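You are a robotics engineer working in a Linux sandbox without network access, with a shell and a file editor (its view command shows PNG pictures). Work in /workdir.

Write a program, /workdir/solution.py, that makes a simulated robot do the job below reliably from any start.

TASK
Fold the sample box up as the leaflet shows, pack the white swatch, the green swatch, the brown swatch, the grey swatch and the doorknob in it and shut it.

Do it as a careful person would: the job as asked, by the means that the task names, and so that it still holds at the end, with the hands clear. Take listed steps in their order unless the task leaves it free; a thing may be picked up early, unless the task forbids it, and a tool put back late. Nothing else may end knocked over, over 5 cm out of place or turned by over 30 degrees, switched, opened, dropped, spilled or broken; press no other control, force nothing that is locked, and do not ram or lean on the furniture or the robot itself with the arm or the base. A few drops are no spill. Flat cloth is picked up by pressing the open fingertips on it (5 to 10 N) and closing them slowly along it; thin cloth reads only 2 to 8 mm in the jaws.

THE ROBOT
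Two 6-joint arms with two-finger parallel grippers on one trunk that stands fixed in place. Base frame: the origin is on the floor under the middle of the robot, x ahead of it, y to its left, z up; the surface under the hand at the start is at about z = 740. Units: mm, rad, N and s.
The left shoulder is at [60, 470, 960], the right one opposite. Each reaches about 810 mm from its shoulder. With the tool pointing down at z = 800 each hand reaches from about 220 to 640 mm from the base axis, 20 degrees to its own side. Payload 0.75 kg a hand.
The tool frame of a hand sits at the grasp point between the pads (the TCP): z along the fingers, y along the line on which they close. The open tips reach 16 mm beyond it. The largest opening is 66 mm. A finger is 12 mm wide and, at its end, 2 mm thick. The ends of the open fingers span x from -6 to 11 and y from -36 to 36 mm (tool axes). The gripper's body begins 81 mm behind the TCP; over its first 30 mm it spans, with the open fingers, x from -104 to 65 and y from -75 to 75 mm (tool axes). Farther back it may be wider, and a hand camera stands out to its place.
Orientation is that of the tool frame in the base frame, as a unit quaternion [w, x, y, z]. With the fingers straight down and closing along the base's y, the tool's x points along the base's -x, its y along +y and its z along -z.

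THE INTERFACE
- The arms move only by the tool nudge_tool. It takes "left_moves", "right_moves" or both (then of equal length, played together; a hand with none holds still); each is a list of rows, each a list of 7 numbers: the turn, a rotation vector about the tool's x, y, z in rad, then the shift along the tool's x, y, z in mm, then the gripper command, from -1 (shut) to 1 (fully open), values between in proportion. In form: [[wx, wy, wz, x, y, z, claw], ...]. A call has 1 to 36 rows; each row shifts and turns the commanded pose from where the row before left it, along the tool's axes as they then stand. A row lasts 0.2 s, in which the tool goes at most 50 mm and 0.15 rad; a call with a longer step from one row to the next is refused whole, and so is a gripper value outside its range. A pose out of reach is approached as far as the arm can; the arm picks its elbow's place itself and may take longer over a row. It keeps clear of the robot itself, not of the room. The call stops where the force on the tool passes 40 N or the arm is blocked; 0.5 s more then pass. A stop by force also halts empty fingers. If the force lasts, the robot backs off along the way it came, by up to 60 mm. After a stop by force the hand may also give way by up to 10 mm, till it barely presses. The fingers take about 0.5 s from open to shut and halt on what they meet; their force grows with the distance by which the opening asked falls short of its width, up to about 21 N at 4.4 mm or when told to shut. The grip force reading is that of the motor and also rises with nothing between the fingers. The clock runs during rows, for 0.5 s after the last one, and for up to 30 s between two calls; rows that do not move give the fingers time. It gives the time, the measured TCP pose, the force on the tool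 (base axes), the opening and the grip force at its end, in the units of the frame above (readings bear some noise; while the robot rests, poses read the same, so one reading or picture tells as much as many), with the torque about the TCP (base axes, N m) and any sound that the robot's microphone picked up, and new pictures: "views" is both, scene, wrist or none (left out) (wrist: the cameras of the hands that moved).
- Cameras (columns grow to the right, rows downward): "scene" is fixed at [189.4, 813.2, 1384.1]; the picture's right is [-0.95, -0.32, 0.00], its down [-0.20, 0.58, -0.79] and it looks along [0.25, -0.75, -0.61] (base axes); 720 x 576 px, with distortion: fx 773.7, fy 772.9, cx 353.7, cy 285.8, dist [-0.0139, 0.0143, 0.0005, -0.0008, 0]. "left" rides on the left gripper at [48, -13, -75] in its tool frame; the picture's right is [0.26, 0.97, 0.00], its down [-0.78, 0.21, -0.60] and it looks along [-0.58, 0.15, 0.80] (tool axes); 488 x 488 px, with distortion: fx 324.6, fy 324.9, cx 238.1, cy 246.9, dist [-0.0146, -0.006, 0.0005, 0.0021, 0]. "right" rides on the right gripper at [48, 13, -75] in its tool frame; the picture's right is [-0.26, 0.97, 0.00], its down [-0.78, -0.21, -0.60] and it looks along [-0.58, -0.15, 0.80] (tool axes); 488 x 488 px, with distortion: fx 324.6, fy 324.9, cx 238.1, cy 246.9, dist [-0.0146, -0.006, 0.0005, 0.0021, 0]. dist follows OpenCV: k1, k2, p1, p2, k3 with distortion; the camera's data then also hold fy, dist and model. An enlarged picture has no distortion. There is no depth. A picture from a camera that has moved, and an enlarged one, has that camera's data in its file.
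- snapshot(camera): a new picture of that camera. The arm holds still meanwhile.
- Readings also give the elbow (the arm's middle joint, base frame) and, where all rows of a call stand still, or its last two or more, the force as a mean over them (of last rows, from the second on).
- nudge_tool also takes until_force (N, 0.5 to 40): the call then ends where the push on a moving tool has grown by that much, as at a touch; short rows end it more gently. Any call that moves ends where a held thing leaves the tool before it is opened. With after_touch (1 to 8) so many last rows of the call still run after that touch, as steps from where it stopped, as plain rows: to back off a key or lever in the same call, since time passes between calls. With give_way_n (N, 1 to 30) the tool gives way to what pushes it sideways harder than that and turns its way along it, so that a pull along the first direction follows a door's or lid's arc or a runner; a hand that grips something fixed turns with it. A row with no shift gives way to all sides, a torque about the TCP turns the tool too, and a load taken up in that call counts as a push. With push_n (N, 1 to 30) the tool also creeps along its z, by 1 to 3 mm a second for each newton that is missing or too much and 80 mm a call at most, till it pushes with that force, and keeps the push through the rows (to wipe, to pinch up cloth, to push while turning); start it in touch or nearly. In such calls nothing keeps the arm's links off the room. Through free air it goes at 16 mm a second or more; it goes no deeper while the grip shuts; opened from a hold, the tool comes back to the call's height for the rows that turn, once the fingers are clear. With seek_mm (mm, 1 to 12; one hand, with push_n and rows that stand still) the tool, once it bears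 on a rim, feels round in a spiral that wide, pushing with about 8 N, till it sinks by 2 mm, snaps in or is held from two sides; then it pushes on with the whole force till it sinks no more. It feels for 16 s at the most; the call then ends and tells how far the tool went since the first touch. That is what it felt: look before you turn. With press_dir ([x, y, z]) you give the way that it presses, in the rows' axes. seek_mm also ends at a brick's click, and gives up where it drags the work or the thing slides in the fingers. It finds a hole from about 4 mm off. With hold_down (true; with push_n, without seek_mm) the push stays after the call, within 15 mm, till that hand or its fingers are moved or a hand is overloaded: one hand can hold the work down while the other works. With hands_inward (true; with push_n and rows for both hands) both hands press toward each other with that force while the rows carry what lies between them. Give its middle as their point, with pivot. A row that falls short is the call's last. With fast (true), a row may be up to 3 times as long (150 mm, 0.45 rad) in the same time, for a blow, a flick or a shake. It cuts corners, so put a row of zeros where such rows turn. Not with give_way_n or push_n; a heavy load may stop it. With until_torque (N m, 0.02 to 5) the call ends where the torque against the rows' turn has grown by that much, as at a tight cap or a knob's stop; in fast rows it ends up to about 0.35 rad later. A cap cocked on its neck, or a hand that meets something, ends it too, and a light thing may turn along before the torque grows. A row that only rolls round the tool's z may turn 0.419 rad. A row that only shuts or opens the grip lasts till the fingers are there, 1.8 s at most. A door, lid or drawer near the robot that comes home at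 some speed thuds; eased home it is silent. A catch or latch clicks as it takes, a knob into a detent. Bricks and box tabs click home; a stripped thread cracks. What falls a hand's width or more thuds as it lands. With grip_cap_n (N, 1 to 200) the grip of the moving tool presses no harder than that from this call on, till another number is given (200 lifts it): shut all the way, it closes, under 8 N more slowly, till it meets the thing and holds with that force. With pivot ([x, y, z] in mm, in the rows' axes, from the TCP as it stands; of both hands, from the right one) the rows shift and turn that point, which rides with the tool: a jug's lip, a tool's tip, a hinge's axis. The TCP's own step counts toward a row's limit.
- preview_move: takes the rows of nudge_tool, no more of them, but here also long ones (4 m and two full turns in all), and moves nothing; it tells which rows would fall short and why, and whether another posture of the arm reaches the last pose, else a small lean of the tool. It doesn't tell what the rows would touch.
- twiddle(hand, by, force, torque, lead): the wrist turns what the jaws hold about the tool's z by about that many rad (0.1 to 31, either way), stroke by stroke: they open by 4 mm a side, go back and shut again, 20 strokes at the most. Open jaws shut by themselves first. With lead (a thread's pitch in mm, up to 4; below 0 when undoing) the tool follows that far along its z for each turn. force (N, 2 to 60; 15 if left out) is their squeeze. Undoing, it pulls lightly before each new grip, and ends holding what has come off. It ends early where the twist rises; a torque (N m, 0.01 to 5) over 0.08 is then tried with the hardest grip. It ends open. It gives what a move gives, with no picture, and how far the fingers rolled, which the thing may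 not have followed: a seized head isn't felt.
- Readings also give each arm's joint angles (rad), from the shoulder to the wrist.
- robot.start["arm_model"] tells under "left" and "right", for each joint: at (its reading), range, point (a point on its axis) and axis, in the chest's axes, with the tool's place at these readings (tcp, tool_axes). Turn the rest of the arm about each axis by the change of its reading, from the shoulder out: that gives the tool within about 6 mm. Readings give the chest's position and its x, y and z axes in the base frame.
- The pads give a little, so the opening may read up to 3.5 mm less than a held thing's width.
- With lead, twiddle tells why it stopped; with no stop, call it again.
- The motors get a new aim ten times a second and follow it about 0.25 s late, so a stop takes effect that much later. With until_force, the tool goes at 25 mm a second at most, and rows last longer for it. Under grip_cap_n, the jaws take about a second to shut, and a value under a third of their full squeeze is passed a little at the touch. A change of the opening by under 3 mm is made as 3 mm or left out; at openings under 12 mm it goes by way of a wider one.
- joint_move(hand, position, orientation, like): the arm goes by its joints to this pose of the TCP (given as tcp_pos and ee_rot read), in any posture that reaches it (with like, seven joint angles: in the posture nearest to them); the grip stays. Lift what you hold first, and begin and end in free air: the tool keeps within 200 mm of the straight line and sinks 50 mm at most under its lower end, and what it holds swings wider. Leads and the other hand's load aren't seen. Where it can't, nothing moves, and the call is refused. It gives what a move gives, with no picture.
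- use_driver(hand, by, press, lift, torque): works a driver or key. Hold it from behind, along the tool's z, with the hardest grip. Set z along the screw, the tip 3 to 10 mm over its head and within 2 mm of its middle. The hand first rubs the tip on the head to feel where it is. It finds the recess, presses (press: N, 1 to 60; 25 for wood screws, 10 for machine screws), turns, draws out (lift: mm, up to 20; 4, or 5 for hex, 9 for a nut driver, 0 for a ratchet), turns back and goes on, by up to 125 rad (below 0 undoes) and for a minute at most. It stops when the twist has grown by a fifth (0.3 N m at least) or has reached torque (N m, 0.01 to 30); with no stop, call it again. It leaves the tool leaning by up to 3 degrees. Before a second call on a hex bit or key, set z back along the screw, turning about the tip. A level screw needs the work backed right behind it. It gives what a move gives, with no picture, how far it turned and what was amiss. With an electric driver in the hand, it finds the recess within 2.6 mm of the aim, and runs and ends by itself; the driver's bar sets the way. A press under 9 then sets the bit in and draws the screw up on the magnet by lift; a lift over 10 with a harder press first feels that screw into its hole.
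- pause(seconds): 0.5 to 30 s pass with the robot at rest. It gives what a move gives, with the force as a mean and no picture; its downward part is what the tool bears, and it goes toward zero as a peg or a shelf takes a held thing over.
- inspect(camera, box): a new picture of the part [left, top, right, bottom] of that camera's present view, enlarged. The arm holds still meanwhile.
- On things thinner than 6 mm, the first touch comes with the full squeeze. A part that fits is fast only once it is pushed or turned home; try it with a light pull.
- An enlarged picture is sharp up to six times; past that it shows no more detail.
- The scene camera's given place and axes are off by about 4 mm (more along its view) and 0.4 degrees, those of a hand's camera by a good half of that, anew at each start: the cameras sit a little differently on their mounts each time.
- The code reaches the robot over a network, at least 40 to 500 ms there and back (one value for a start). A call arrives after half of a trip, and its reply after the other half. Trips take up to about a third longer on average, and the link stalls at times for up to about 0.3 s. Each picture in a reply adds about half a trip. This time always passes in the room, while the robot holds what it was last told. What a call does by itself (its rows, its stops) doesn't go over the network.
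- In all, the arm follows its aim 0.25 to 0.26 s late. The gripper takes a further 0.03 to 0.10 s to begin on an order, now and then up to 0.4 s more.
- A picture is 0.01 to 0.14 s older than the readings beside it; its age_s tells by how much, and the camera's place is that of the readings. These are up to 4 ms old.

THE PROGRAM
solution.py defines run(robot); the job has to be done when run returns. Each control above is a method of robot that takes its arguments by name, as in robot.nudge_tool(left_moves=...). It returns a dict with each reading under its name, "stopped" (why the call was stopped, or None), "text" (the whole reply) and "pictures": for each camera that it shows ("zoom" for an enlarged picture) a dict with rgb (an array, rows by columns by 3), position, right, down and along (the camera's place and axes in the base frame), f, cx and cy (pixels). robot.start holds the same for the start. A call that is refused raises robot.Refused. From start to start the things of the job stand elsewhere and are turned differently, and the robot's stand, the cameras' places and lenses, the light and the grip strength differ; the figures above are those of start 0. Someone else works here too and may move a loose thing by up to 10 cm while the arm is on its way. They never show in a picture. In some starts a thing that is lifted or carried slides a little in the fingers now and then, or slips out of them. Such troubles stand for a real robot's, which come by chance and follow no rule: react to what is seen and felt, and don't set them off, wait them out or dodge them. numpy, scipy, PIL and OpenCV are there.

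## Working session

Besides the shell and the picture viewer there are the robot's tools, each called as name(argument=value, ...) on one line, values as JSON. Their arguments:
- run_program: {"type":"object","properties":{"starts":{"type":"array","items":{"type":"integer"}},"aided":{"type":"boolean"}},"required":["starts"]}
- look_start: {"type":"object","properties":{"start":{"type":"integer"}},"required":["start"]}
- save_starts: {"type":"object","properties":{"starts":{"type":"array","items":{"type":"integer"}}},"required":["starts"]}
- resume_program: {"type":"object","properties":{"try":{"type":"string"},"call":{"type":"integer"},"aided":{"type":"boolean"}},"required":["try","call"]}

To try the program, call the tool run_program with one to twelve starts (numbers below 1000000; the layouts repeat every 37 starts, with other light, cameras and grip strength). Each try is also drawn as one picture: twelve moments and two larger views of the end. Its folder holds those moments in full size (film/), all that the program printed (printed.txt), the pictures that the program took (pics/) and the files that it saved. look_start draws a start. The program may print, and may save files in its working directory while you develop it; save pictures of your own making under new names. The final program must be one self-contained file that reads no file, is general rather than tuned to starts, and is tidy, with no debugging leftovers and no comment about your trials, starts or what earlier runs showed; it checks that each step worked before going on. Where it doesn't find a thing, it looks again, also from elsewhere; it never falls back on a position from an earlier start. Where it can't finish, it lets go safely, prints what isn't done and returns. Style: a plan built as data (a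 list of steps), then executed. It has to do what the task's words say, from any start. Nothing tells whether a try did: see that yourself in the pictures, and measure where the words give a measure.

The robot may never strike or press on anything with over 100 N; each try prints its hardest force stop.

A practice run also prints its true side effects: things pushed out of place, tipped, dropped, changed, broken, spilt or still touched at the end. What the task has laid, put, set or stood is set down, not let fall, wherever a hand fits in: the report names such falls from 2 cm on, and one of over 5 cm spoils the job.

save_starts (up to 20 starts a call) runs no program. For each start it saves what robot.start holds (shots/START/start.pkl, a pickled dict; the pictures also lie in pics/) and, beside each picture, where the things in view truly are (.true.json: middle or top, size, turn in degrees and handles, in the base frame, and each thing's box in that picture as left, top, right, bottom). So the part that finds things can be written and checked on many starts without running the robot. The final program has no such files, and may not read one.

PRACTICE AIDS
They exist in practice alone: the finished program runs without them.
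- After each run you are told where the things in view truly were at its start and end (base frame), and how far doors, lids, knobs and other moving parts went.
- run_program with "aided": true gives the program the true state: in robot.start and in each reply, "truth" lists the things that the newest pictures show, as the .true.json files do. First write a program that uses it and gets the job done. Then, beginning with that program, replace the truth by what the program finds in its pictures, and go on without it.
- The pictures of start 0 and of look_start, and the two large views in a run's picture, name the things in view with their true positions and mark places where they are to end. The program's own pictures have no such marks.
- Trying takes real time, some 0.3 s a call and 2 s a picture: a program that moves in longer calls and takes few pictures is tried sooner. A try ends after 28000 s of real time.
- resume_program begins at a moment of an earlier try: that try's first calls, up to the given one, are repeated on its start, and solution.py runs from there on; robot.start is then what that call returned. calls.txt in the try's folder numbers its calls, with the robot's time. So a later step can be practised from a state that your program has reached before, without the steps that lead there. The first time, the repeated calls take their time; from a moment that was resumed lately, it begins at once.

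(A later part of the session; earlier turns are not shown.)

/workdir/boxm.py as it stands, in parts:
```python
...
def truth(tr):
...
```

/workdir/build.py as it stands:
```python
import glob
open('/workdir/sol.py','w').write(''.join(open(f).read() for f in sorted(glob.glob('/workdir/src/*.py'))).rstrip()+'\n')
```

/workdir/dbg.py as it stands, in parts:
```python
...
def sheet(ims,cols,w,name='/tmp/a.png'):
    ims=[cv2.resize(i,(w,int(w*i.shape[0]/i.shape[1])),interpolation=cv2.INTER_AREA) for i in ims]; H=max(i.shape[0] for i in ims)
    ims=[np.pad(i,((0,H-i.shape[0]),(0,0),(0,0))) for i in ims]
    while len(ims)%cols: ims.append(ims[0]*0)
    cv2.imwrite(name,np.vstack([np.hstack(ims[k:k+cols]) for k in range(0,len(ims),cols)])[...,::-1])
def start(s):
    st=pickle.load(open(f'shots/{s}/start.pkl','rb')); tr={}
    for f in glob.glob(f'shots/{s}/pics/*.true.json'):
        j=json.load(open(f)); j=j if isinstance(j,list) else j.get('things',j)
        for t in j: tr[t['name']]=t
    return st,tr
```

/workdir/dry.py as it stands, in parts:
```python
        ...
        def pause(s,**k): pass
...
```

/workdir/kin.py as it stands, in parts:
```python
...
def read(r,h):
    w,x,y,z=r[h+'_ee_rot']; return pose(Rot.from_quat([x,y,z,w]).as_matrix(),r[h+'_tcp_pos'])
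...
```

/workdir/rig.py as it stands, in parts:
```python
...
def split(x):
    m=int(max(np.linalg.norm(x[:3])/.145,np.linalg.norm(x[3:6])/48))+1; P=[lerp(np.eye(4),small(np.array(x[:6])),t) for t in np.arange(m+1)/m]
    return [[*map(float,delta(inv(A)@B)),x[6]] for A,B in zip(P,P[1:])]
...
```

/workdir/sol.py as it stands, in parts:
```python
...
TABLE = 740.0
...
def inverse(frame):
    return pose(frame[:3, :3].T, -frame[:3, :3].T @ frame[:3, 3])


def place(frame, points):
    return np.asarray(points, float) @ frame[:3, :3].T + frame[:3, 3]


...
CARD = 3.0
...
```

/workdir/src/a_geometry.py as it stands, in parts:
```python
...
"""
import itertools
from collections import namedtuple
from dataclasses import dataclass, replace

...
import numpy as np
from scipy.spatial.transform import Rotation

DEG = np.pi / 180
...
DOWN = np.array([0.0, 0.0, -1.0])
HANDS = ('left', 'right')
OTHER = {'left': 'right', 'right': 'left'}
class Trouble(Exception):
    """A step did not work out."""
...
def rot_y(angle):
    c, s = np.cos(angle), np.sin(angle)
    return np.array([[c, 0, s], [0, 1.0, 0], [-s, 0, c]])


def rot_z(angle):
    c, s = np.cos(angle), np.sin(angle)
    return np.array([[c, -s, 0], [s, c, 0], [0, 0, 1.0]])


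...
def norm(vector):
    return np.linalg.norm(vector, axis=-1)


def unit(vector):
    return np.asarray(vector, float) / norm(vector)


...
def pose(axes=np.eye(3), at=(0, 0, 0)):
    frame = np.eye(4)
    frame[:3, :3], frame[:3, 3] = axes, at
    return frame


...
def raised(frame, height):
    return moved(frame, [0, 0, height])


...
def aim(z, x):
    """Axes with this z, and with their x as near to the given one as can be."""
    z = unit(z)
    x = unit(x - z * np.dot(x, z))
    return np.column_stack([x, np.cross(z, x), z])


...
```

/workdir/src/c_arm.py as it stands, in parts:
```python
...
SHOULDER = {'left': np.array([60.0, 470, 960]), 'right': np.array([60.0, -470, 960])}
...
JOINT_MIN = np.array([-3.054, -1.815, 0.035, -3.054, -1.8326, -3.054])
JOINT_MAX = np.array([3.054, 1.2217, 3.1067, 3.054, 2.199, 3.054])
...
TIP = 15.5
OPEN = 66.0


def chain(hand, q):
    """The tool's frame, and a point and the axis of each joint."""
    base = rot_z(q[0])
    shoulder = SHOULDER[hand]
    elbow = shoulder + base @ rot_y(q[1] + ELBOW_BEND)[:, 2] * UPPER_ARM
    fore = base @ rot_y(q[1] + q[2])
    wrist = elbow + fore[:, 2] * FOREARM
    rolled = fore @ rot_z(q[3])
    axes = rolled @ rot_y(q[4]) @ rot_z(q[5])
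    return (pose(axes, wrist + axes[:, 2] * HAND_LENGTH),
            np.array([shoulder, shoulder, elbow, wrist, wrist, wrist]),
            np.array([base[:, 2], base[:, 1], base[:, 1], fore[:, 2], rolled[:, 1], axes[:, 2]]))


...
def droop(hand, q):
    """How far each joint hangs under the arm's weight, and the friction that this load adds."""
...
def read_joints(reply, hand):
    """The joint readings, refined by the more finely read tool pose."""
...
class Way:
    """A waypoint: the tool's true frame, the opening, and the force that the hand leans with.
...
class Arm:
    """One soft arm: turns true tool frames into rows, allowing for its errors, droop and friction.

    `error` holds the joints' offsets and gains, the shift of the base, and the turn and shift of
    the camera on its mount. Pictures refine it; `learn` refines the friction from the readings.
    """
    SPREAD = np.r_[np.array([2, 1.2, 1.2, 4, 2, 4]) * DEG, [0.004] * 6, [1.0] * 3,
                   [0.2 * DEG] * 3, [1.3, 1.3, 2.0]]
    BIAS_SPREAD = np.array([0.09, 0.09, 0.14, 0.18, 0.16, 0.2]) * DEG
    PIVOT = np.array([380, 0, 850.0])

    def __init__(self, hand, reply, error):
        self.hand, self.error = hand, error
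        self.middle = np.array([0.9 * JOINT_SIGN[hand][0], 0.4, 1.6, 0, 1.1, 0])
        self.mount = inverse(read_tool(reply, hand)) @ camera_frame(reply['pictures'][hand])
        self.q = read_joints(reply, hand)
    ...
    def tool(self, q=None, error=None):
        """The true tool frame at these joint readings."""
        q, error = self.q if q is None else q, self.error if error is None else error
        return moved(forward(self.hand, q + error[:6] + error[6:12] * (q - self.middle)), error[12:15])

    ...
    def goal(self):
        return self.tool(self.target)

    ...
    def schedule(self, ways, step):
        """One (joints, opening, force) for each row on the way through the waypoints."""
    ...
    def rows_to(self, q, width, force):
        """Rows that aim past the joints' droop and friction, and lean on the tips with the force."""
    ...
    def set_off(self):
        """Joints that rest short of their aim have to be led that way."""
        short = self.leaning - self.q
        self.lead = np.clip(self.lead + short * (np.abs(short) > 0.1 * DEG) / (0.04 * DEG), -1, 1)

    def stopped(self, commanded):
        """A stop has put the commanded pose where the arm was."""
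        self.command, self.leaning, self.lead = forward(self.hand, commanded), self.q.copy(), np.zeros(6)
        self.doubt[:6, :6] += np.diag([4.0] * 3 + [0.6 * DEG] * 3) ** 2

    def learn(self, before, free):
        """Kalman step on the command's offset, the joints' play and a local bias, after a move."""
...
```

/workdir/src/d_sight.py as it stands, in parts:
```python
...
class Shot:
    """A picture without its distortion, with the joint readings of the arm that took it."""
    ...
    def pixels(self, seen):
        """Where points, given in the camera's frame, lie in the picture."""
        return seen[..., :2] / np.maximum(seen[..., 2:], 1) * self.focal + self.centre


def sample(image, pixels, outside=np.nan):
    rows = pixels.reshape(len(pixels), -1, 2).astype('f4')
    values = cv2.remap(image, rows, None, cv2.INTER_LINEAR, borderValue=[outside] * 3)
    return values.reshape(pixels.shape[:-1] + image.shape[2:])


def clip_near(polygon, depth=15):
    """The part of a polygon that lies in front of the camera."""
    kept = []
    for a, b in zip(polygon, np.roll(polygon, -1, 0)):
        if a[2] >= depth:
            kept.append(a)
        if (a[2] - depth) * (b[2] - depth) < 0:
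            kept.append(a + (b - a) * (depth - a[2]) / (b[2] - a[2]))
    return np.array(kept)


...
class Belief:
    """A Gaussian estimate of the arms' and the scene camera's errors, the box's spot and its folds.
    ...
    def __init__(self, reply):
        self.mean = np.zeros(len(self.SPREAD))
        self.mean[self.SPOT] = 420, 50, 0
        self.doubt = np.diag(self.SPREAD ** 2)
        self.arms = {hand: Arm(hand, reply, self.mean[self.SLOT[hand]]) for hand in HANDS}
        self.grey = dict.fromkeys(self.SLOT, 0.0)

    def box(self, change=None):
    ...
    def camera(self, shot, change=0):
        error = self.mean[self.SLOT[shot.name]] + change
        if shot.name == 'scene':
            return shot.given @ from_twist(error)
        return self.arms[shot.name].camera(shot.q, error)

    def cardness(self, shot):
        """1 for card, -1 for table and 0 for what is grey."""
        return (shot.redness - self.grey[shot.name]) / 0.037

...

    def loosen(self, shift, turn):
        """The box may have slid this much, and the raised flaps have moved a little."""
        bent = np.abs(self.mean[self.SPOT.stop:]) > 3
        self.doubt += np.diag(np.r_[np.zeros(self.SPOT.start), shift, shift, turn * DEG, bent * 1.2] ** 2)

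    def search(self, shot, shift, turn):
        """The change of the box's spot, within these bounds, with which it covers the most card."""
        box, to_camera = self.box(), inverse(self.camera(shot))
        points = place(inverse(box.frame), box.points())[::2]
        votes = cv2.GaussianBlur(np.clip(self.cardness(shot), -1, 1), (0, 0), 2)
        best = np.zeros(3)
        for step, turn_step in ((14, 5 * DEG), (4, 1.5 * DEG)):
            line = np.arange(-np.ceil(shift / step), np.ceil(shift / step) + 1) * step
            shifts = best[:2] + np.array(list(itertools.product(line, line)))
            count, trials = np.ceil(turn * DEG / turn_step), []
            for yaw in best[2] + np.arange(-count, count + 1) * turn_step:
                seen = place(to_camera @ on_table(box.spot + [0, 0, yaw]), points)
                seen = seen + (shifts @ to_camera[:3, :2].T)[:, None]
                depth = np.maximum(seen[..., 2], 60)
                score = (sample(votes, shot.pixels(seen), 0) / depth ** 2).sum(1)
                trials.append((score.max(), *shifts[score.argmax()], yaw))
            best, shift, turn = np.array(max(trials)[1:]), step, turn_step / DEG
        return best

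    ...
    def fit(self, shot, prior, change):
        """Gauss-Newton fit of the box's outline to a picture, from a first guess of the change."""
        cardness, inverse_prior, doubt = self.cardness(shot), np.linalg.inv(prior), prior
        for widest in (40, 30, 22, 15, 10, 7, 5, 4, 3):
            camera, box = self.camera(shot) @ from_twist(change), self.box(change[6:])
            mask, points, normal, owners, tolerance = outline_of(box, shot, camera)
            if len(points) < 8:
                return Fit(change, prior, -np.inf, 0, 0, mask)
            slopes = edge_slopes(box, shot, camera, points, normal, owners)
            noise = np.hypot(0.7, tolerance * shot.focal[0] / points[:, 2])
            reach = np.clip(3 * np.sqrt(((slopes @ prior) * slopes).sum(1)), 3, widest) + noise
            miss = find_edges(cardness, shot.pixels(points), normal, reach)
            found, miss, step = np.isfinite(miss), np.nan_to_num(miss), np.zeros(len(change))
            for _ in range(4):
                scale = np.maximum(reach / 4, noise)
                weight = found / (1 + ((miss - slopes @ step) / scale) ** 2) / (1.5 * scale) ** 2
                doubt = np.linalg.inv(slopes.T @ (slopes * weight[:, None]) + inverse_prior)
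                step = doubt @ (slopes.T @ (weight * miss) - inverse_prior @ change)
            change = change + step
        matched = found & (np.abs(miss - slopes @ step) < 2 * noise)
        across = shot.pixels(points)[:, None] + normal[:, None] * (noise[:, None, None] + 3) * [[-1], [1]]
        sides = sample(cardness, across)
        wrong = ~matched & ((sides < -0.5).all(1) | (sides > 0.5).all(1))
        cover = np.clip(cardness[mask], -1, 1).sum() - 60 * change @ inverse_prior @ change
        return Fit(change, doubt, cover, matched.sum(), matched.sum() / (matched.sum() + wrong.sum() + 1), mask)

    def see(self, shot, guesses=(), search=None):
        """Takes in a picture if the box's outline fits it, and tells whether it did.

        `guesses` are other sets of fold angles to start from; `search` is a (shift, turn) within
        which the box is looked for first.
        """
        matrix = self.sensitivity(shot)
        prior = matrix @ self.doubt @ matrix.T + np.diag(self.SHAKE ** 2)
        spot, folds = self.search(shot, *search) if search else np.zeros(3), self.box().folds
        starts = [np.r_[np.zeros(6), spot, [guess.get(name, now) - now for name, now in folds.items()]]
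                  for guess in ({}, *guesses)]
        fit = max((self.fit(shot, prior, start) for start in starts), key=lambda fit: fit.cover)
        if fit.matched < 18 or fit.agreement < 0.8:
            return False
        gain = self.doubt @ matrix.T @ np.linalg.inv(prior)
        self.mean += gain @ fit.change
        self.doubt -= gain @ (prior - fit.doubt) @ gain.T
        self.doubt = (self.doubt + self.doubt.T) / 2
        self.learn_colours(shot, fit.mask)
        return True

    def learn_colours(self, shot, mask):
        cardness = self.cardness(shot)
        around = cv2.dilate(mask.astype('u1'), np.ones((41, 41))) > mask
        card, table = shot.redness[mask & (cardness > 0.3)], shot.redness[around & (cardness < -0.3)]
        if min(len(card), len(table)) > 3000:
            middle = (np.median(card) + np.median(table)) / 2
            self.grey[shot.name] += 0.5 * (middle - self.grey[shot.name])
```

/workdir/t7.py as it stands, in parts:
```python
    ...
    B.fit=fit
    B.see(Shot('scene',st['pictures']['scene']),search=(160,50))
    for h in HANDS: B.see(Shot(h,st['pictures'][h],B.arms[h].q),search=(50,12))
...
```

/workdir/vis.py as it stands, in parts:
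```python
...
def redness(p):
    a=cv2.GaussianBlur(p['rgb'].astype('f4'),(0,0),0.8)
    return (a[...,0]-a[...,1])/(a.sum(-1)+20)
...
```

```bash
cd /workdir && cat > t9.py <<'E'
from dbg import *
out=[]
for s in (3,6,17,20,22,28,32,35,31,26,30,2):
    st,tr=start(s); sh=Shot('scene',st['pictures']['scene'])
    X,Y=np.meshgrid(np.arange(900,150,-2.),np.arange(700,-700,-2.),indexing='ij')
    im=np.nan_to_num(sample(sh.rgb,sh.pixels(place(inverse(sh.given),np.dstack([X,Y,X*0+TABLE]))))).astype('u1').copy()
    for x in (600,700): cv2.line(im,(0,(900-x)//2),(700,(900-x)//2),(255,255,0),1)
    for y in (-200,0,200): cv2.line(im,((700-y)//2,0),((700-y)//2,200),(255,255,0),1)
    cv2.putText(im,str(s),(5,20),0,.7,(255,0,0),2); out.append(im)
sheet(out,3,560)
E
python3 t9.py
```

```text
(no output)
```

View /tmp/a.png

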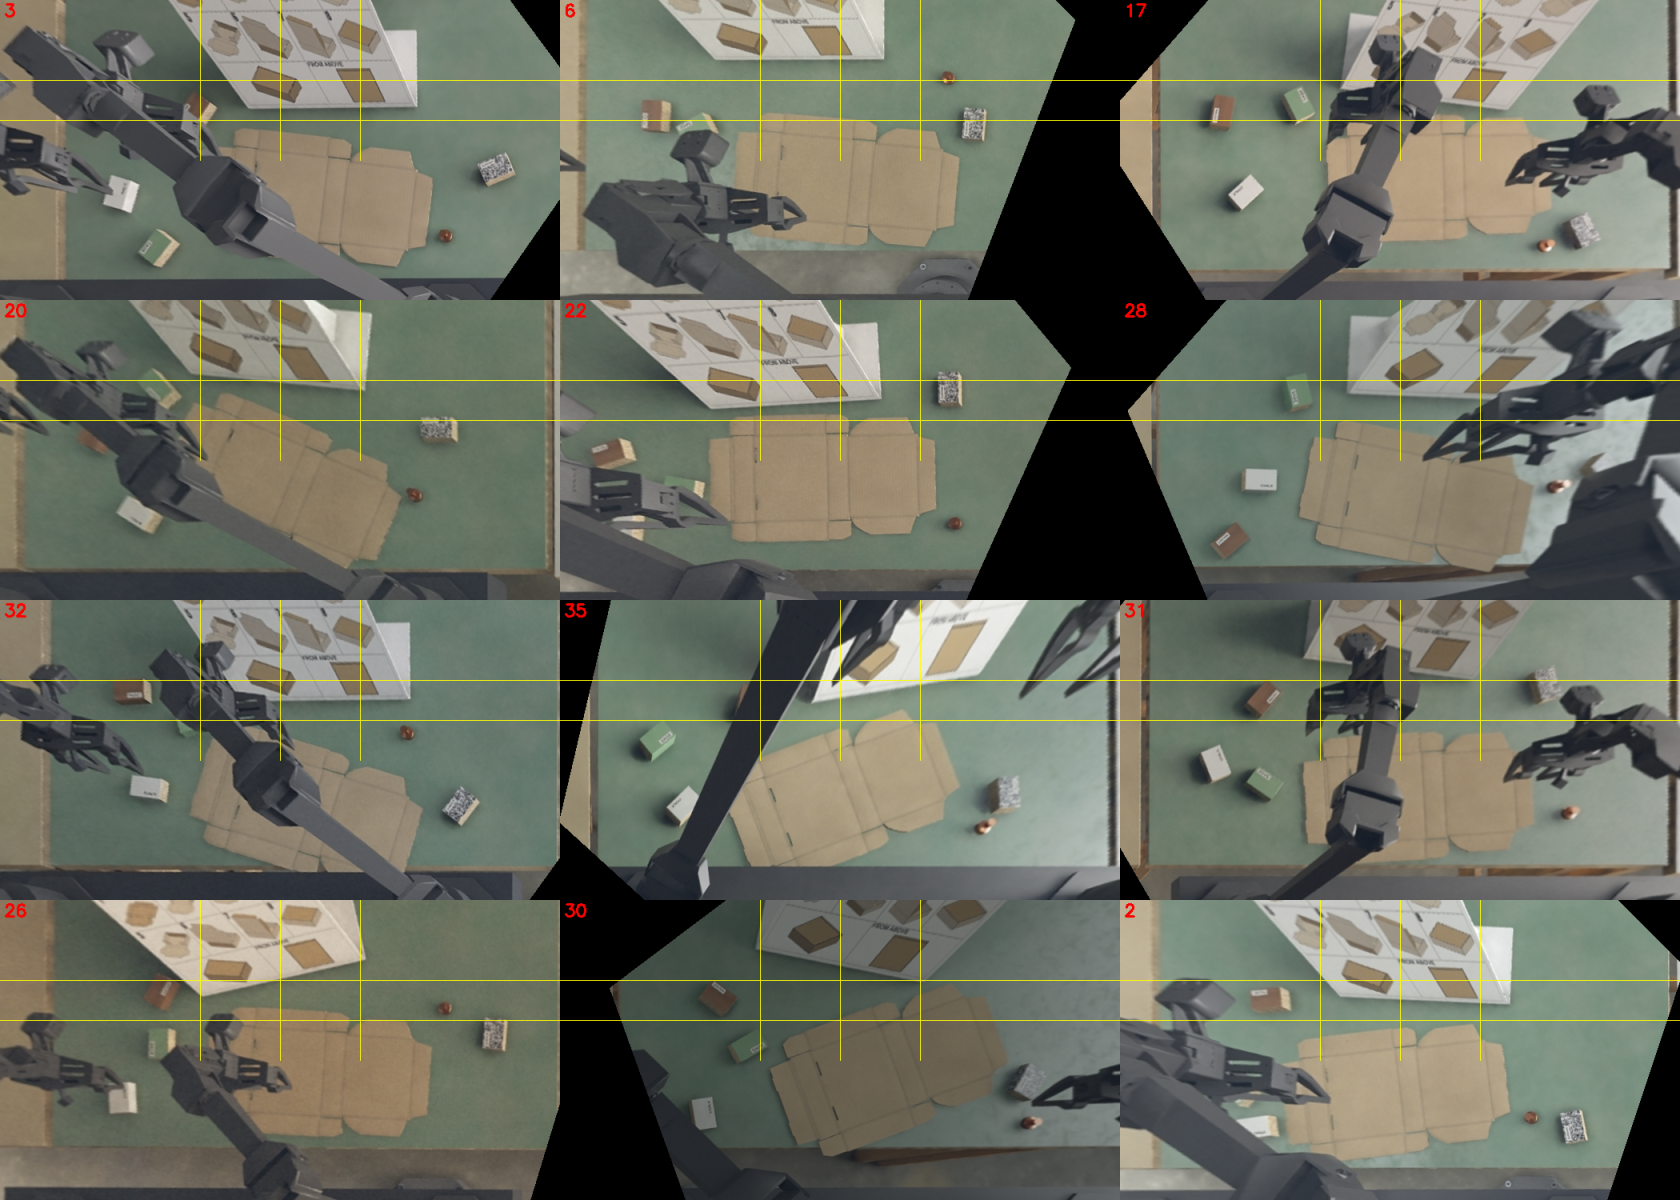

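```bash
cd /workdir && cat > src/e_rig.py <<'E'


# ---------------------------------------------------------------------------- moving about

FINGER_BALLS = np.array([(0, 2, 11, 5), (0, 6, -3, 8), (-1, 11, -20, 13), (-3, 15, -42, 19), (-4, 14, -62, 20)])
HAND_BALLS = np.array([(0, -55, -87, 22), (0, -20, -87, 22), (0, 20, -87, 22), (0, 55, -87, 22),
                       (0, 0, -120, 36), (0, 0, -160, 36), (0, 0, -200, 42), (30, 0, -100, 15),
                       (-60, 0, -115, 28), (-95, 0, -117, 28)])
PLATFORM_EDGE, PLATFORM_TOP, EASEL_FOOT, EASEL_HALF_WIDTH = 180, 833, 615, 345
SIGHT_LEAN = 17.5 * DEG
HOME = {hand: pose(aim(DOWN, [-1, 0, 0]), [290, 0.8 * SHOULDER[hand][1], 980]) for hand in HANDS}


def body(arm, tool, q, width):
    """Rows of (x, y, z, radius): balls that fill a hand and its arm."""
    finger = FINGER_BALLS + [0, width / 2, 0, 0]
    hand = np.vstack([finger, finger * [1, -1, 1, 1], HAND_BALLS, [54, arm.mount[1, 3], -85, 16]])
    shoulder, elbow, wrist = chain(arm.hand, q)[1][1:4]
    parts = np.array([0.2, 0.4, 0.6, 0.8, 1])[:, None]
    return np.vstack([np.c_[place(tool, hand[:, :3]), hand[:, 3]],
                      np.c_[wrist + (elbow - wrist) * parts, [48, 48, 35, 35, 45]],
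                      np.c_[elbow + (shoulder - elbow) * parts, [45] * 5]])


def gap(balls, others):
    if not len(others):
        return np.inf
    return (cdist(balls[:, :3], others[:, :3]) - balls[:, 3:] - others[:, 3]).min()


def room(balls, easel=EASEL_FOOT):
    """The least gap between some balls and the robot's platform, the table and the leaflet's easel."""
    x, y, z, radius = balls.T
    platform = np.hypot(np.maximum(x - PLATFORM_EDGE, 0), np.maximum(z - PLATFORM_TOP, 0)) - radius
    leaflet = np.maximum(easel + 0.3 * (z - TABLE) - x, np.abs(y) - EASEL_HALF_WIDTH) - radius
    return min(platform.min(), leaflet.min(), (z - TABLE - radius + 8)[radius > 10].min())


def standing_card(box, skip=()):
    points = box.points(skip)
    points = points[points[:, 2] > TABLE + 10]
    return np.c_[points, np.full(len(points), CARD / 2)]


def as_way(item):
    return item if isinstance(item, Way) else Way(item)


Choice = namedtuple('Choice', 'cost hand option balls')


class Rig:
    """Moves the arms about the room and keeps the belief up to date."""

    def __init__(self, robot):
        self.robot, self.reply = robot, robot.start
        self.belief = Belief(robot.start)
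        self.arms = self.belief.arms
        self.holder, self.carrier = None, None

    @property
    def box(self):
        return self.belief.box()

    def take(self, reply):
        self.reply = reply
        for hand, arm in self.arms.items():
            arm.q = read_joints(reply, hand)

    def width(self, hand):
        return self.reply[f'{hand}_width']

    def body(self, hand):
        arm = self.arms[hand]
        return body(arm, arm.tool(), arm.q, self.width(hand))

    def wait(self, seconds):
        self.take(self.robot.pause(seconds=seconds))

    def send(self, hand, rows, **options):
        self.take(self.robot.nudge_tool(**{f'{hand}_moves': rows}, **options))

    def move(self, hand, *ways, step=30, hold=1, free=False, grip=200):
        """Takes a hand through waypoints. `free` says that it touches nothing at the end."""
        arm, idle = self.arms[hand], self.arms[OTHER[hand]]
        plan = arm.schedule([as_way(way) for way in ways], step)
        plan, done, before = plan + plan[-1:] * hold, 0, arm.q
        arm.set_off()
        while done < len(plan):
            rows, owners, idle_at = [], [], idle.q
            while done < len(plan) and len(rows) <= 31:
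                rows += arm.rows_to(*plan[done])
                owners += [done] * (len(rows) - len(owners))
                done += 1
            self.send(hand, rows, grip_cap_n=grip)
            reason = self.reply['stopped']
            if reason:
                row = re.search(r'row (\d+)', reason)
                done = owners[min(int(row.group(1)), len(owners)) - 1] if row else owners[-1]
                sag, friction = droop(hand, arm.q)
                play = np.abs(arm.play + friction)
                arm.stopped(np.clip(plan[max(done - 1, 0)][0], arm.q + sag - play, arm.q + sag + play))
                arm.target, arm.force = arm.q, np.zeros(3)
                idle.stopped(idle_at)
                self.send(idle.hand, idle.rows_to(idle.target, idle.width, idle.force))
                if 'left the tool' not in reason:
                    raise Trouble(f'the {hand} hand met something hard')
                if self.carrier == hand:
                    raise Trouble(f'something slipped out of the {hand} hand')
        if norm(arm.goal()[:3, 3] - arm.tool()[:3, 3]) > 20:
            raise Trouble(f'the {hand} hand did not get where it was sent')
        arm.learn(before, free)

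    def press(self, hand, force):
        """Leans on what the hand touches, from where it is."""
        self.arms[hand].target = self.arms[hand].q
        self.move(hand, Way(force=DOWN * force, rows=3))

    def land(self, hand, tool, force):
        self.move(hand, raised(tool, 14), free=True)
        self.move(hand, raised(tool, -1), step=4)
        self.press(hand, min(force, 10))
        if force > 10:
            self.press(hand, force)

    def leave(self, hand, height):
        """Takes the load off the hand where it is, and lifts it."""
        arm = self.arms[hand]
        arm.target, tool = arm.q, arm.tool()
        self.holder = None if self.holder == hand else self.holder
        self.move(hand, Way(tool, rows=2), Way(raised(tool, 8), step=5), raised(tool, height))

    def rate(self, hand, path, width, clear_of, card, easel):
        """What a path costs in joint range and room, and the balls that it sweeps; None if it won't do."""
        arm, ways = self.arms[hand], [as_way(way) for way in path]
        joints = [arm.joints(way.tool) for way in ways]
        if any(q is None for q in joints):
            return None
        joints = np.array(joints)
        margin = min((joints - JOINT_MIN).min(), (JOINT_MAX - joints).min(),
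                     joints[:, 4].min() - 0.15, (joints[:, 2].min() - 0.35) / 2) / DEG
        if margin < 1 or np.abs(np.diff(joints, axis=0)).max(initial=0) > 2:
            return None
        balls = np.vstack([body(arm, way.tool, q, width if way.width is None else way.width)
                           for way, q in zip(ways, joints)])
        gaps = np.array([room(balls, easel), gap(balls, clear_of), gap(balls, card)])
        if (gaps < [-10, 5, -6]).any():
            return None
        return 0.6 * max(15 - margin, 0) + np.maximum([20, 40, 10] - gaps, 0) @ [1, 0.5, 2], balls

    def choose(self, hands, options, path, width=OPEN, clear_of=(), card=(), easel=EASEL_FOOT):
        """The hand and the option, of a dict of options and their costs, whose path is the easiest."""
        if self.holder:
            clear_of = np.vstack([np.reshape(clear_of, (-1, 4)), self.body(self.holder)])
        best = None
        for option, cost in sorted(options.items(), key=lambda entry: entry[1]):
            if best and cost >= best.cost:
                break
            ways = path(*option)
            for hand in hands:
                rating = hand != self.holder and self.rate(hand, ways, width, clear_of, card, easel)
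                if rating and (not best or cost + rating[0] < best.cost):
                    best = Choice(cost + rating[0], hand, option, rating[1])
        if not best:
            raise Trouble('there is no way to reach the place')
        return best

    def route(self, hand, goal, rise):
        """Frames that lead to the goal by the joints, that far above its higher end."""
        arm, ends = self.arms[hand], []
        top = max(arm.goal()[2, 3], goal[2, 3]) + rise
        for end in (arm.goal(), goal):
            high = raised(end, top - end[2, 3])
            ends.append(high if rise and arm.joints(high) is not None else end)
        first, last = (arm.joints(end) for end in ends)
        if first is None or last is None:
            raise Trouble(f'the {hand} arm cannot reach that far')
        frames, floor = [], min(end[2, 3] for end in ends)
        for part in np.linspace(0, 1, int(np.abs(last - first).max() / 0.2) + 3):
            frame = arm.tool(first + (last - first) * part)
            lifted = raised(frame, max(floor - frame[2, 3], 0))
            frames.append(frame if arm.joints(lifted) is None else lifted)
        return frames[1:] if not rise else frames + [goal]

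    def travel(self, hand, goal, width=None):
        """Takes a hand to a frame through free air, and the other one out of its way."""
        arm, other, card = self.arms[hand], OTHER[hand], standing_card(self.box)
        span = max(arm.width, width or 0)

        def swept(frames):
            balls = [body(arm, frame, arm.joints(frame), span) for frame in frames]
            if self.carrier == hand:
                balls += [[*place(frame, [0, y, 8]), 16] for frame in frames for y in (-25, 0, 25)]
                balls += [[*place(frame, [x, 0, 8]), 16] for frame in frames for x in (-30, 30)]
            return np.vstack(balls)

        def gaps(frames):
            balls = swept(frames)
            return np.array([room(balls), gap(balls, card), gap(balls, self.body(other))])

        routes = [self.route(hand, goal, rise) for rise in (0, 30, 70, 130)]
        self.make_room(hand, swept(routes[0]))
        wanted = np.minimum([15, 15, 30], gaps([arm.goal(), goal]) - 3)
        lack = [max((wanted - gaps(frames)).max(), 0) for frames in routes]
        if min(lack) > 15:
            raise Trouble(f'the {hand} arm has no free way')
        self.move(hand, *[Way(frame, width) for frame in routes[np.argmin(lack)]], step=40, free=True)

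    def park(self, hand):
        if norm(self.arms[hand].goal()[:3, 3] - HOME[hand][:3, 3]) > 30:
            self.travel(hand, HOME[hand])

    def make_room(self, hand, balls):
        other = OTHER[hand]
        if other != self.holder and not np.array_equal(self.arms[other].goal(), HOME[other]):
            if gap(balls, self.body(other)) < 45:
                self.park(other)

    def shot(self, name, reply=None):
        """A picture of a camera, new unless a reply is given, with the robot itself blanked out."""
        reply = reply or self.robot.snapshot(camera=name)
        shot = Shot(name, reply['pictures'][name], self.arms[name].q if name in HANDS else None)
        to_camera, robot = inverse(self.belief.camera(shot)), np.zeros(shot.redness.shape, 'u1')
        for hand, arm in self.arms.items():
            if hand == name:
                for side in (-1, 1):
                    corners = (FINGER + [0, self.width(hand) / 2, 0]) * [1, side, 1]
                    pixels = shot.pixels(place(to_camera @ arm.tool(), corners))
                    cv2.fillConvexPoly(robot, cv2.convexHull(pixels.astype('i4')), 1)
                continue
            for *centre, radius in self.body(hand):
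                seen = place(to_camera, centre)
                if seen[2] > radius + 20:
                    size = int((radius + 6) * shot.focal[0] / seen[2])
                    cv2.circle(robot, shot.pixels(seen).astype(int).tolist(), size, 1, -1)
        margin = 11 if name == 'scene' or self.belief.gauged else 35
        shot.redness[cv2.dilate(robot, np.ones((margin, margin))) > 0] = np.nan
        return shot

    def view(self, hand, target, distance, roll=None, tilt=10):
        """Takes a picture in whose open part the target lies, from about that roll and tilt."""
        arm = self.arms[hand]
        heading = np.arctan2(*(target - SHOULDER[hand])[1::-1])

        def path(lean, turn, length):
            line = rot_z(heading) @ rot_y(np.pi - lean * DEG)
            axes = line @ rot_z(turn * DEG) @ rot_y(SIGHT_LEAN)
            return [pose(axes, target - line[:, 2] * length - axes @ arm.mount[:3, 3])]

        roll = np.clip(-arm.q[5] / DEG * -1, -60, 60) if roll is None else roll
        options = {(tilt + lean, roll + turn, distance + more): abs(lean) / 8 + abs(turn) / 15 + abs(more) / 20
                   for lean in (-15, 0, 10, 20, 35) for turn in (-90, -45, 0, 45, 90) for more in (-40, 0, 60)}
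        choice = self.choose([hand], options, path, card=standing_card(self.box))
        self.travel(hand, path(*choice.option)[0], OPEN)
        return self.shot(hand)

    def look(self, hand, guesses=()):
        """Refines the box's place and folds from where the hand is; tells whether the box was seen."""
        self.belief.loosen(3, 1)
        return self.belief.see(self.shot(hand), guesses)
E
python3 - <<'E'
import re
s=open('/workdir/src/a_geometry.py').read()
s=s.replace("import itertools\n","import itertools\nimport re\n").replace("from scipy.spatial.transform","from scipy.spatial.distance import cdist\nfrom scipy.spatial.transform")
open('/workdir/src/a_geometry.py','w').write(s)
s=open('/workdir/src/c_arm.py').read()
s=s.replace("OPEN = 66.0\n","""OPEN = 66.0
FINGER = np.array([(-31, 6, -53), (-5, 0, TIP), (6, 0, TIP), (23, 6, -52),
                   (23, 25, -52), (17, 23, -35), (6, 3, TIP), (-5, 3, TIP), (-24, 23, -35), (-31, 25, -53)])
""")
open('/workdir/src/c_arm.py','w').write(s)
s=open('/workdir/src/d_sight.py').read()
s=s.replace("        self.grey = dict.fromkeys(self.SLOT, 0.0)\n","        self.grey, self.gauged = dict.fromkeys(self.SLOT, 0.0), False\n")
s=s.replace("cv2.GaussianBlur(np.clip(self.cardness(shot), -1, 1), (0, 0), 2)","cv2.GaussianBlur(np.nan_to_num(np.clip(self.cardness(shot), -1, 1)), (0, 0), 2)")
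s=s.replace("np.clip(cardness[mask], -1, 1).sum()","np.nansum(np.clip(cardness[mask], -1, 1))")
open('/workdir/src/d_sight.py','w').write(s)
E
python3 build.py && cat > t10.py <<'E'
from dbg import *
from scipy.optimize import minimize
import types
data=[]
for s in range(40):
    st,tr=start(s); B=Belief(st)
    for h in HANDS:
        sh=Shot(h,st['pictures'][h],B.arms[h].q); g=np.log(cv2.GaussianBlur(sh.rgb,(0,0),1.)+8)
        G=np.dstack([cv2.Sobel(g,cv2.CV_32F,1,0),cv2.Sobel(g,cv2.CV_32F,0,1)])/8
        data.append((h,sh,B.arms[h].mount,G,st[h+'_width']))
def pts(P,w):
    out=[]
    for side in(-1,1):
        Q=(P+[0,w/2,0])*[1,side,1]
        for a,b,t in((Q[1],Q[0],np.linspace(.02,.25,12)),(Q[1],Q[2],np.linspace(.1,.9,12)),(Q[2],Q[3],np.linspace(.02,.25,12))):
            out+=[np.r_[a+(b-a)*k,unit(b-a)] for k in t]
    return np.array(out)
def score(d,P,shifts):
    h,sh,M,G,w=d; E=pts(P,w); Mi=inverse(M); a=place(Mi,E[:,:3]); n=sh.pixels(a+E[:,3:]@Mi[:3,:3].T)-sh.pixels(a); n=n[:,::-1]*[-1,1]/norm(n)[:,None]
    px=sh.pixels(a[None]-shifts[:,None]); g=sample(G[...,:3].copy(),px,0)*n[:,0,None]+sample(G[...,3:].copy(),px,0)*n[:,1,None]
    return np.sqrt(norm(g)).mean(1)
grid=lambda r,st:np.array(list(itertools.product(*[np.arange(-r,r+.01,st)]*3)))
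def fit(d,P):
    b=np.zeros(3)
    for r,st in((8,.8),(1,.25),(.25,.08)):
        S=b+grid(r,st); sc=score(d,P,S); b=S[sc.argmax()]
    return b,sc.max()
P=FINGER[:4].astype(float)
for it in range(4):
    F=[fit(d,P) for d in data]; S=np.array([f[0] for f in F]); print(it,np.mean([f[1] for f in F]).round(4),S[::2].mean(0),S[1::2].mean(0),S.std(0),np.abs(S).max(0))
    S[::2]-=S[::2].mean(0); S[1::2]-=S[1::2].mean(0)
    r=minimize(lambda x:-np.mean([score(d,x.reshape(4,3),s[None])[0] for d,s in zip(data,S)])+1e-5*((x-FINGER[:4].ravel())**2).sum(),P.ravel(),method='Powell',options=dict(xtol=.05,ftol=1e-3)); P=r.x.reshape(4,3); print(P.tolist(),-r.fun)
E
time python3 t10.py
```

```text
0 0.4602 [-0.6  2.7  1.7] [0.7 3.6 1. ] [1.8 1.7 2.8] [5.1 7.4 7.9]
[[-17.110809732868454, 3.1175970593411995, -42.72525989820514], [-2.413922416213402, 0.5590901683805939, 18.345534944254478], [7.850292355930387, 0.6944217836071246, 18.457710550255346], [25.24474053908185, 23.134033742713246, -51.564161106847635]] 0.464606497362911
1 0.5029 [-0.  -0.4  0.5] [ 0.   0.4 -0.3] [1.7 1.7 3. ] [4.5 4.4 9.2]
[[-17.282211816871282, 3.285865200609568, -43.56003620052705], [-2.4460969277137337, 0.5535753250144246, 18.32676276137027], [7.851049048302658, 0.6940699938208587, 18.457999883047275], [25.24354166048666, 23.283076849250232, -51.574029414560925]] 0.46466359821682074
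2 0.503 [-0.  -0.4  0.5] [ 0.   0.4 -0.3] [1.7 1.7 3. ] [4.5 4.4 9.2]
[[-17.554817912911805, 3.447626486967149, -44.178070175371055], [-2.4621798139736053, 0.546285051539296, 18.307994533674073], [7.854090147211673, 0.6943076246631279, 18.46376055983083], [25.232261858267325, 23.337212276185138, -51.61275502809919]] 0.4648687649860033
3 0.5031 [-0.  -0.5  0.5] [ 0.   0.4 -0.3] [1.7 1.7 3. ] [4.4 4.3 9.2]
[[-17.840264756010612, 3.5967890697428757, -44.79610415021506], [-2.4682932397638275, 0.5451923336941061, 18.27153137813997], [7.848579120707153, 0.6918308242061033, 18.464147574780235], [25.226129596241492, 23.44244924128065, -51.60386890591833]] 0.46494561005478063
real	5m8.016s
user	5m2.299s
sys	0m4.054s
```

```bash
cd /workdir && python3 - <<'E'
s=open('/workdir/src/c_arm.py').read()
a=s.index("FINGER = np.array"); b=s.index("\n\n\ndef chain")
s=s[:a]+"""FINGER = np.array([(-31, 6, -53), (-3, 0, TIP), (9, 0, TIP), (23, 6, -52), (23, 25, -52),
                   (20, 23, -35), (9, 3, TIP), (-3, 3, TIP), (-24, 23, -35), (-31, 25, -53)])
FINGERTIP = np.array([(-5.1, 0.6, 0.5), (-1.3, -0.2, 16), (8.8, -0.1, 16), (13.2, 5.5, -1)])"""+s[b:]
s=s.replace("[0.2 * DEG] * 3, [1.3, 1.3, 2.0]]","[0.2 * DEG] * 3, [1.7, 1.7, 3.0]]")
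open('/workdir/src/c_arm.py','w').write(s)
s=open('/workdir/src/d_sight.py').read()
s=s.replace("""

def sample(image""","""
    def slopes(self):
        \"\"\"The gradients of the logarithm of each colour, along the rows and down the columns.\"\"\"
        soft = np.log(cv2.GaussianBlur(self.rgb, (0, 0), 1) + 8)
        return cv2.Sobel(soft, cv2.CV_32F, 1, 0) / 8, cv2.Sobel(soft, cv2.CV_32F, 0, 1) / 8


def sample(image""",1)
s=s.replace("""

def clip_near""","""

def contrast(shot, slopes, points, directions):
    \"\"\"How sharply the colour changes across edges, given in the camera's frame.\"\"\"
    pixels = shot.pixels(points)
    along = shot.pixels(points + directions) - pixels
    along /= norm(along)[..., None] + 1e-9
    return norm(sample(slopes[0], pixels, 0) * along[..., 1:] - sample(slopes[1], pixels, 0) * along[..., :1])


def climb(score, centre, spans, rounds=3, count=7):
    \"\"\"The best place of a score on ever finer grids, and the score there.\"\"\"
    grid = np.array(list(itertools.product(np.linspace(-1, 1, count), repeat=len(spans)))) * spans
    for _ in range(rounds):
        scores = score(centre + grid)
        centre, grid = centre + grid[scores.argmax()], grid * 2.4 / (count - 1)
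    return centre, scores.max()


def clip_near""",1)
s=s.replace("""    def learn_colours""","""    def see_fingertips(self, hand, shots):
        \"\"\"Finds how a hand's camera sits on its mount, from its open fingers in some pictures.\"\"\"
        to_camera, parts = inverse(self.arms[hand].mount), np.linspace(0.1, 0.9, 8)[:, None, None]
        corners = np.array([place(to_camera, (FINGERTIP + [0, OPEN / 2, 0]) * [1, side, 1]) for side in (-1, 1)])
        starts, edges = corners[:, :-1].reshape(-1, 3), np.diff(corners, axis=1).reshape(-1, 3)
        points, directions = (starts + edges * parts).reshape(-1, 3), np.tile(edges / 15, (len(parts), 1))
        slopes = [shot.slopes() for shot in shots]

        def score(shifts):
            return sum(np.sqrt(contrast(shot, slope, points - shifts[:, None], directions)).mean(1)
                       for shot, slope in zip(shots, slopes))

        shift = climb(score, np.zeros(3), [6.5, 6.5, 11], count=15)[0]
        matrix, end = np.zeros((3, len(self.mean))), self.SLOT[hand].stop
        matrix[:, end - 6:end] = np.c_[np.cross(np.eye(3), points.mean(0)).T, np.eye(3)]
        gain = self.doubt @ matrix.T @ np.linalg.inv(matrix @ self.doubt @ matrix.T + np.diag([0.1, 0.1, 0.5]))
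        self.mean += gain @ (shift - matrix @ self.mean)
        self.doubt -= gain @ matrix @ self.doubt

    def learn_colours""",1)
open('/workdir/src/d_sight.py','w').write(s)
s=open('/workdir/src/e_rig.py').read()
s=s.replace("roll = np.clip(-arm.q[5] / DEG * -1, -60, 60) if","roll = np.clip(arm.q[5] / DEG, -60, 60) if")
open('/workdir/src/e_rig.py','w').write(s)
E
python3 build.py && cat > t10.py <<'E'
from dbg import *
S=[]
for s in range(40):
    st,tr=start(s); B=Belief(st)
    for h in HANDS:
        B.see_fingertips(h,[Shot(h,st['pictures'][h],B.arms[h].q)]); S.append(B.arms[h].error[18:].copy())
S=np.array(S); print(S[::2].mean(0),S[1::2].mean(0),S.std(0),np.abs(S).max(0),S[:2])
import pickle,sys
g=pickle.load(open('runs/061_start0/st24.pkl','rb')); print([a.x[18:] for a in g.arm.values()])
E
time python3 t10.py
```

```text
[ 0.3 -0.2  0.1] [-0.2  0.5 -0.5] [1.6 1.6 2.9] [4.2 4.2 9. ] [[ 2.1  0.2  4.3]
 [-0.8  2.6  0.4]]
[array([2. , 1.3, 2.3]), array([-0.1,  1.8,  1.2])]
real	0m8.229s
user	0m7.070s
sys	0m1.619s
```

```bash
cd /workdir && python3 - <<'E'
s=open('/workdir/src/d_sight.py').read()
old=s[s.index("        spot, folds = self.search(shot, *search)"):s.index("        fit = max((self.fit")]
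s=s.replace(old,"""        spots, folds = [np.zeros(3)] + ([self.search(shot, *search)] if search else []), self.box().folds
        starts = [np.r_[np.zeros(6), spot, [guess.get(name, now) - now for name, now in folds.items()]]
                  for spot in spots for guess in ({}, *guesses)]
""")
s=s.replace("if fit.matched < 18 or fit.agreement < 0.8:","if fit.matched < (45 if search else 18) or fit.agreement < 0.8:")
s=s.replace("""    def loosen(""","""    def spread(self, index):
        return np.sqrt(self.doubt[index, index])

    def forget(self):
        self.doubt = np.diag(self.SPREAD ** 2)

    def loosen(""",1)
open('/workdir/src/d_sight.py','w').write(s)
E
cat > src/g_steps.py <<'E'


# ---------------------------------------------------------------------------- getting ready

GAUGING_VIEWS = [((0, 60), 330, 0, 10), ((-100, 90), 230, -90, 0), ((100, 90), 250, 90, 25),
                 ((-30, 130), 200, 0, 25)]


def gauge(job):
    """Finds the blank, and from pictures of it how far the arms and the cameras are off."""
    belief, shots = job.belief, []

    def take_in(shot):
        lost = belief.spread(belief.SPOT.start) > 20
        belief.see(shot, search=(160, 50) if lost else (50, 12))
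        shots.append(shot)

    belief.forget()
    take_in(job.shot('scene'))
    for hand in HANDS:
        for (u, v), distance, roll, tilt in GAUGING_VIEWS:
            u, v, roll = (u, v, roll) if hand == 'left' else (u, -110 - v, -roll)
            take_in(job.view(hand, place(job.box.frame, [u, v, 0]), distance, roll, tilt))
        job.park(hand)
    belief.forget()
    for hand in HANDS:
        belief.see_fingertips(hand, [shot for shot in shots if shot.name == hand])
    fitting = [shot.name for shot in shots if belief.see(shot)]
    if any(fitting.count(hand) < len(GAUGING_VIEWS) - 1 for hand in HANDS):
        raise Trouble('the pictures of the blank do not agree')
    belief.gauged = True
E
python3 build.py && cat > harness.py <<'E'
"""dev hooks round sol.py: logging against truth, recording, resume"""
import sol,pickle,copy,time,os,glob
from sol import *
np.set_printoptions(precision=1,suppress=True,linewidth=200)
TRUE={'right side':'near side','left side':'far side','right front ear':'near front ear','left front ear':'far front ear','right back ear':'near back ear','left back ear':'far back ear','front wall':'front','wall top':'top','inner wall':'inner','back wall':'back','lid':'lid','right lid wing':'near wing','left lid wing':'far wing','lid flap':'tuck'}
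SH={'near side':'nS','far side':'fS','near front ear':'nFE','far front ear':'fFE','near back ear':'nBE','far back ear':'fBE','front':'F','top':'T','inner':'I','back':'B','lid':'L','near wing':'nW','far wing':'fW','tuck':'LF'}
class Spy:
    def __init__(s,robot): s.robot,s.start,s.Refused,s.truth,s.fresh,s.calls,s.clock=robot,robot.start,robot.Refused,{},{},0,robot.start['clock']; s.note(robot.start)
    def note(s,r):
        s.fresh={t['name']:t for t in r.get('truth',[])}; s.truth.update(s.fresh); s.last=r; s.clock=r.get('clock',s.clock)
        for l in r['text'].split('\n'):
            if l.startswith('heard') or l.startswith('stopped in'): log('   !',l[:90])
    def __getattr__(s,n):
        def call(**k):
            r=getattr(s.robot,n)(**k); s.calls+=1; s.note(r); return r
        return call
    def spot(s):
        b=s.truth.get('sample box'); return None if b is None else np.array([*b['centre'][:2],(b['yaw']%360-180)*DEG])
    def folds(s,fresh=True):
        T=s.fresh if fresh else s.truth; return {n:T['sample box '+k]['now'] for k,n in TRUE.items() if 'sample box '+k in T}
    def brief(s):
        b=s.spot(); return '' if b is None else 'box(%.0f,%.0f,%.0f,t%s) '%(b[0],b[1],b[2]/DEG,s.truth['sample box']['tilt'])+' '.join('%s=%.0f'%(SH[n],a) for n,a in s.folds().items() if abs(a)>1.5)
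LOG=[]; SPY=[None]; REC=[]
def log(*a):
    LOG.append(' '.join(str(x) for x in a))
    with open('log.txt','a') as f: f.write(LOG[-1]+'\n')
def lean_shot(sh):
    c=copy.copy(sh); c.rgb=np.clip(sh.rgb,0,255).astype('u1'); c.redness=np.isnan(sh.redness); return c
def fat_shot(c):
    sh=copy.copy(c); sh.rgb=c.rgb.astype('f4'); soft=cv2.GaussianBlur(sh.rgb,(0,0),.8); sh.redness=(soft[...,0]-soft[...,1])/(soft.sum(-1)+20); sh.redness[c.redness]=np.nan; return sh
def record(kind,belief,shot,extra=None):
    os.makedirs('rec',exist_ok=True); spy=SPY[0]
    pickle.dump(dict(kind=kind,belief=belief,shot=lean_shot(shot),truth=dict(spy.truth),fresh=list(spy.fresh),extra=extra,call=spy.calls),open('rec/%03d.pkl'%len(REC),'wb')); REC.append(kind); return len(REC)-1
see0,fit0=Belief.see,Belief.fit; FITS=[]
def fit(s,*a): FITS.append(fit0(s,*a)); return FITS[-1]
def see(s,shot,guesses=(),search=None):
    spy=SPY[0]
    if spy is None: return see0(s,shot,guesses,search)
    k=record('see',copy.deepcopy(s),shot,(guesses,search)); FITS.clear(); ok=see0(s,shot,guesses,search); f=max(FITS,key=lambda f:f.cover); b=s.box(); t=spy.spot()
    bad=' '.join('%s %.0f/%.0f~%.0f'%(SH[n],b.folds[n],a,s.spread(s.FOLD[n])) for n,a in spy.folds().items() if abs(a-b.folds[n])>2.5)
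    log('    see#%d %s %s n%d a%.2f'%(k,shot.name[0],'ok' if ok else 'NO',f.matched,f.agreement),'' if t is None else (b.spot-t)*[1,1,1/DEG],bad); return ok
Belief.see,Belief.fit=see,fit
def begin(robot):
    SPY[0]=Spy(robot); return SPY[0]
E
cat > solution.py <<'E'
import sys; sys.path.insert(0,'/workdir')
from harness import *
def run(robot):
    t0=time.time(); spy=begin(robot); job=Rig(spy); gauge(job); B=job.belief
    log('gauged',spy.clock,[(a.error[:6]/DEG).round(1) for a in job.arms.values()])
    record('survey',copy.deepcopy(B),job.shot('scene'))
    for h,s in (('left',1),('right',-1)):
        for x,y in ((290,400),(450,380),(600,380)):
            record('survey',copy.deepcopy(B),job.view(h,np.array([x,s*(y+40*(s<0)),TABLE]),340,0))
        for n,t in list(spy.truth.items()):
            if 'box' not in n and ('swatch' in n or 'knob' in n) and t['centre'][1]*s>0:
                sh=job.view(h,np.array(t['centre']),170,None,5); record('hover',copy.deepcopy(B),sh,n)
        job.park(h)
    print('clock',spy.clock,'real',round(time.time()-t0),time.strftime('%H:%M:%S'))
E
```

```text
(no output)
```

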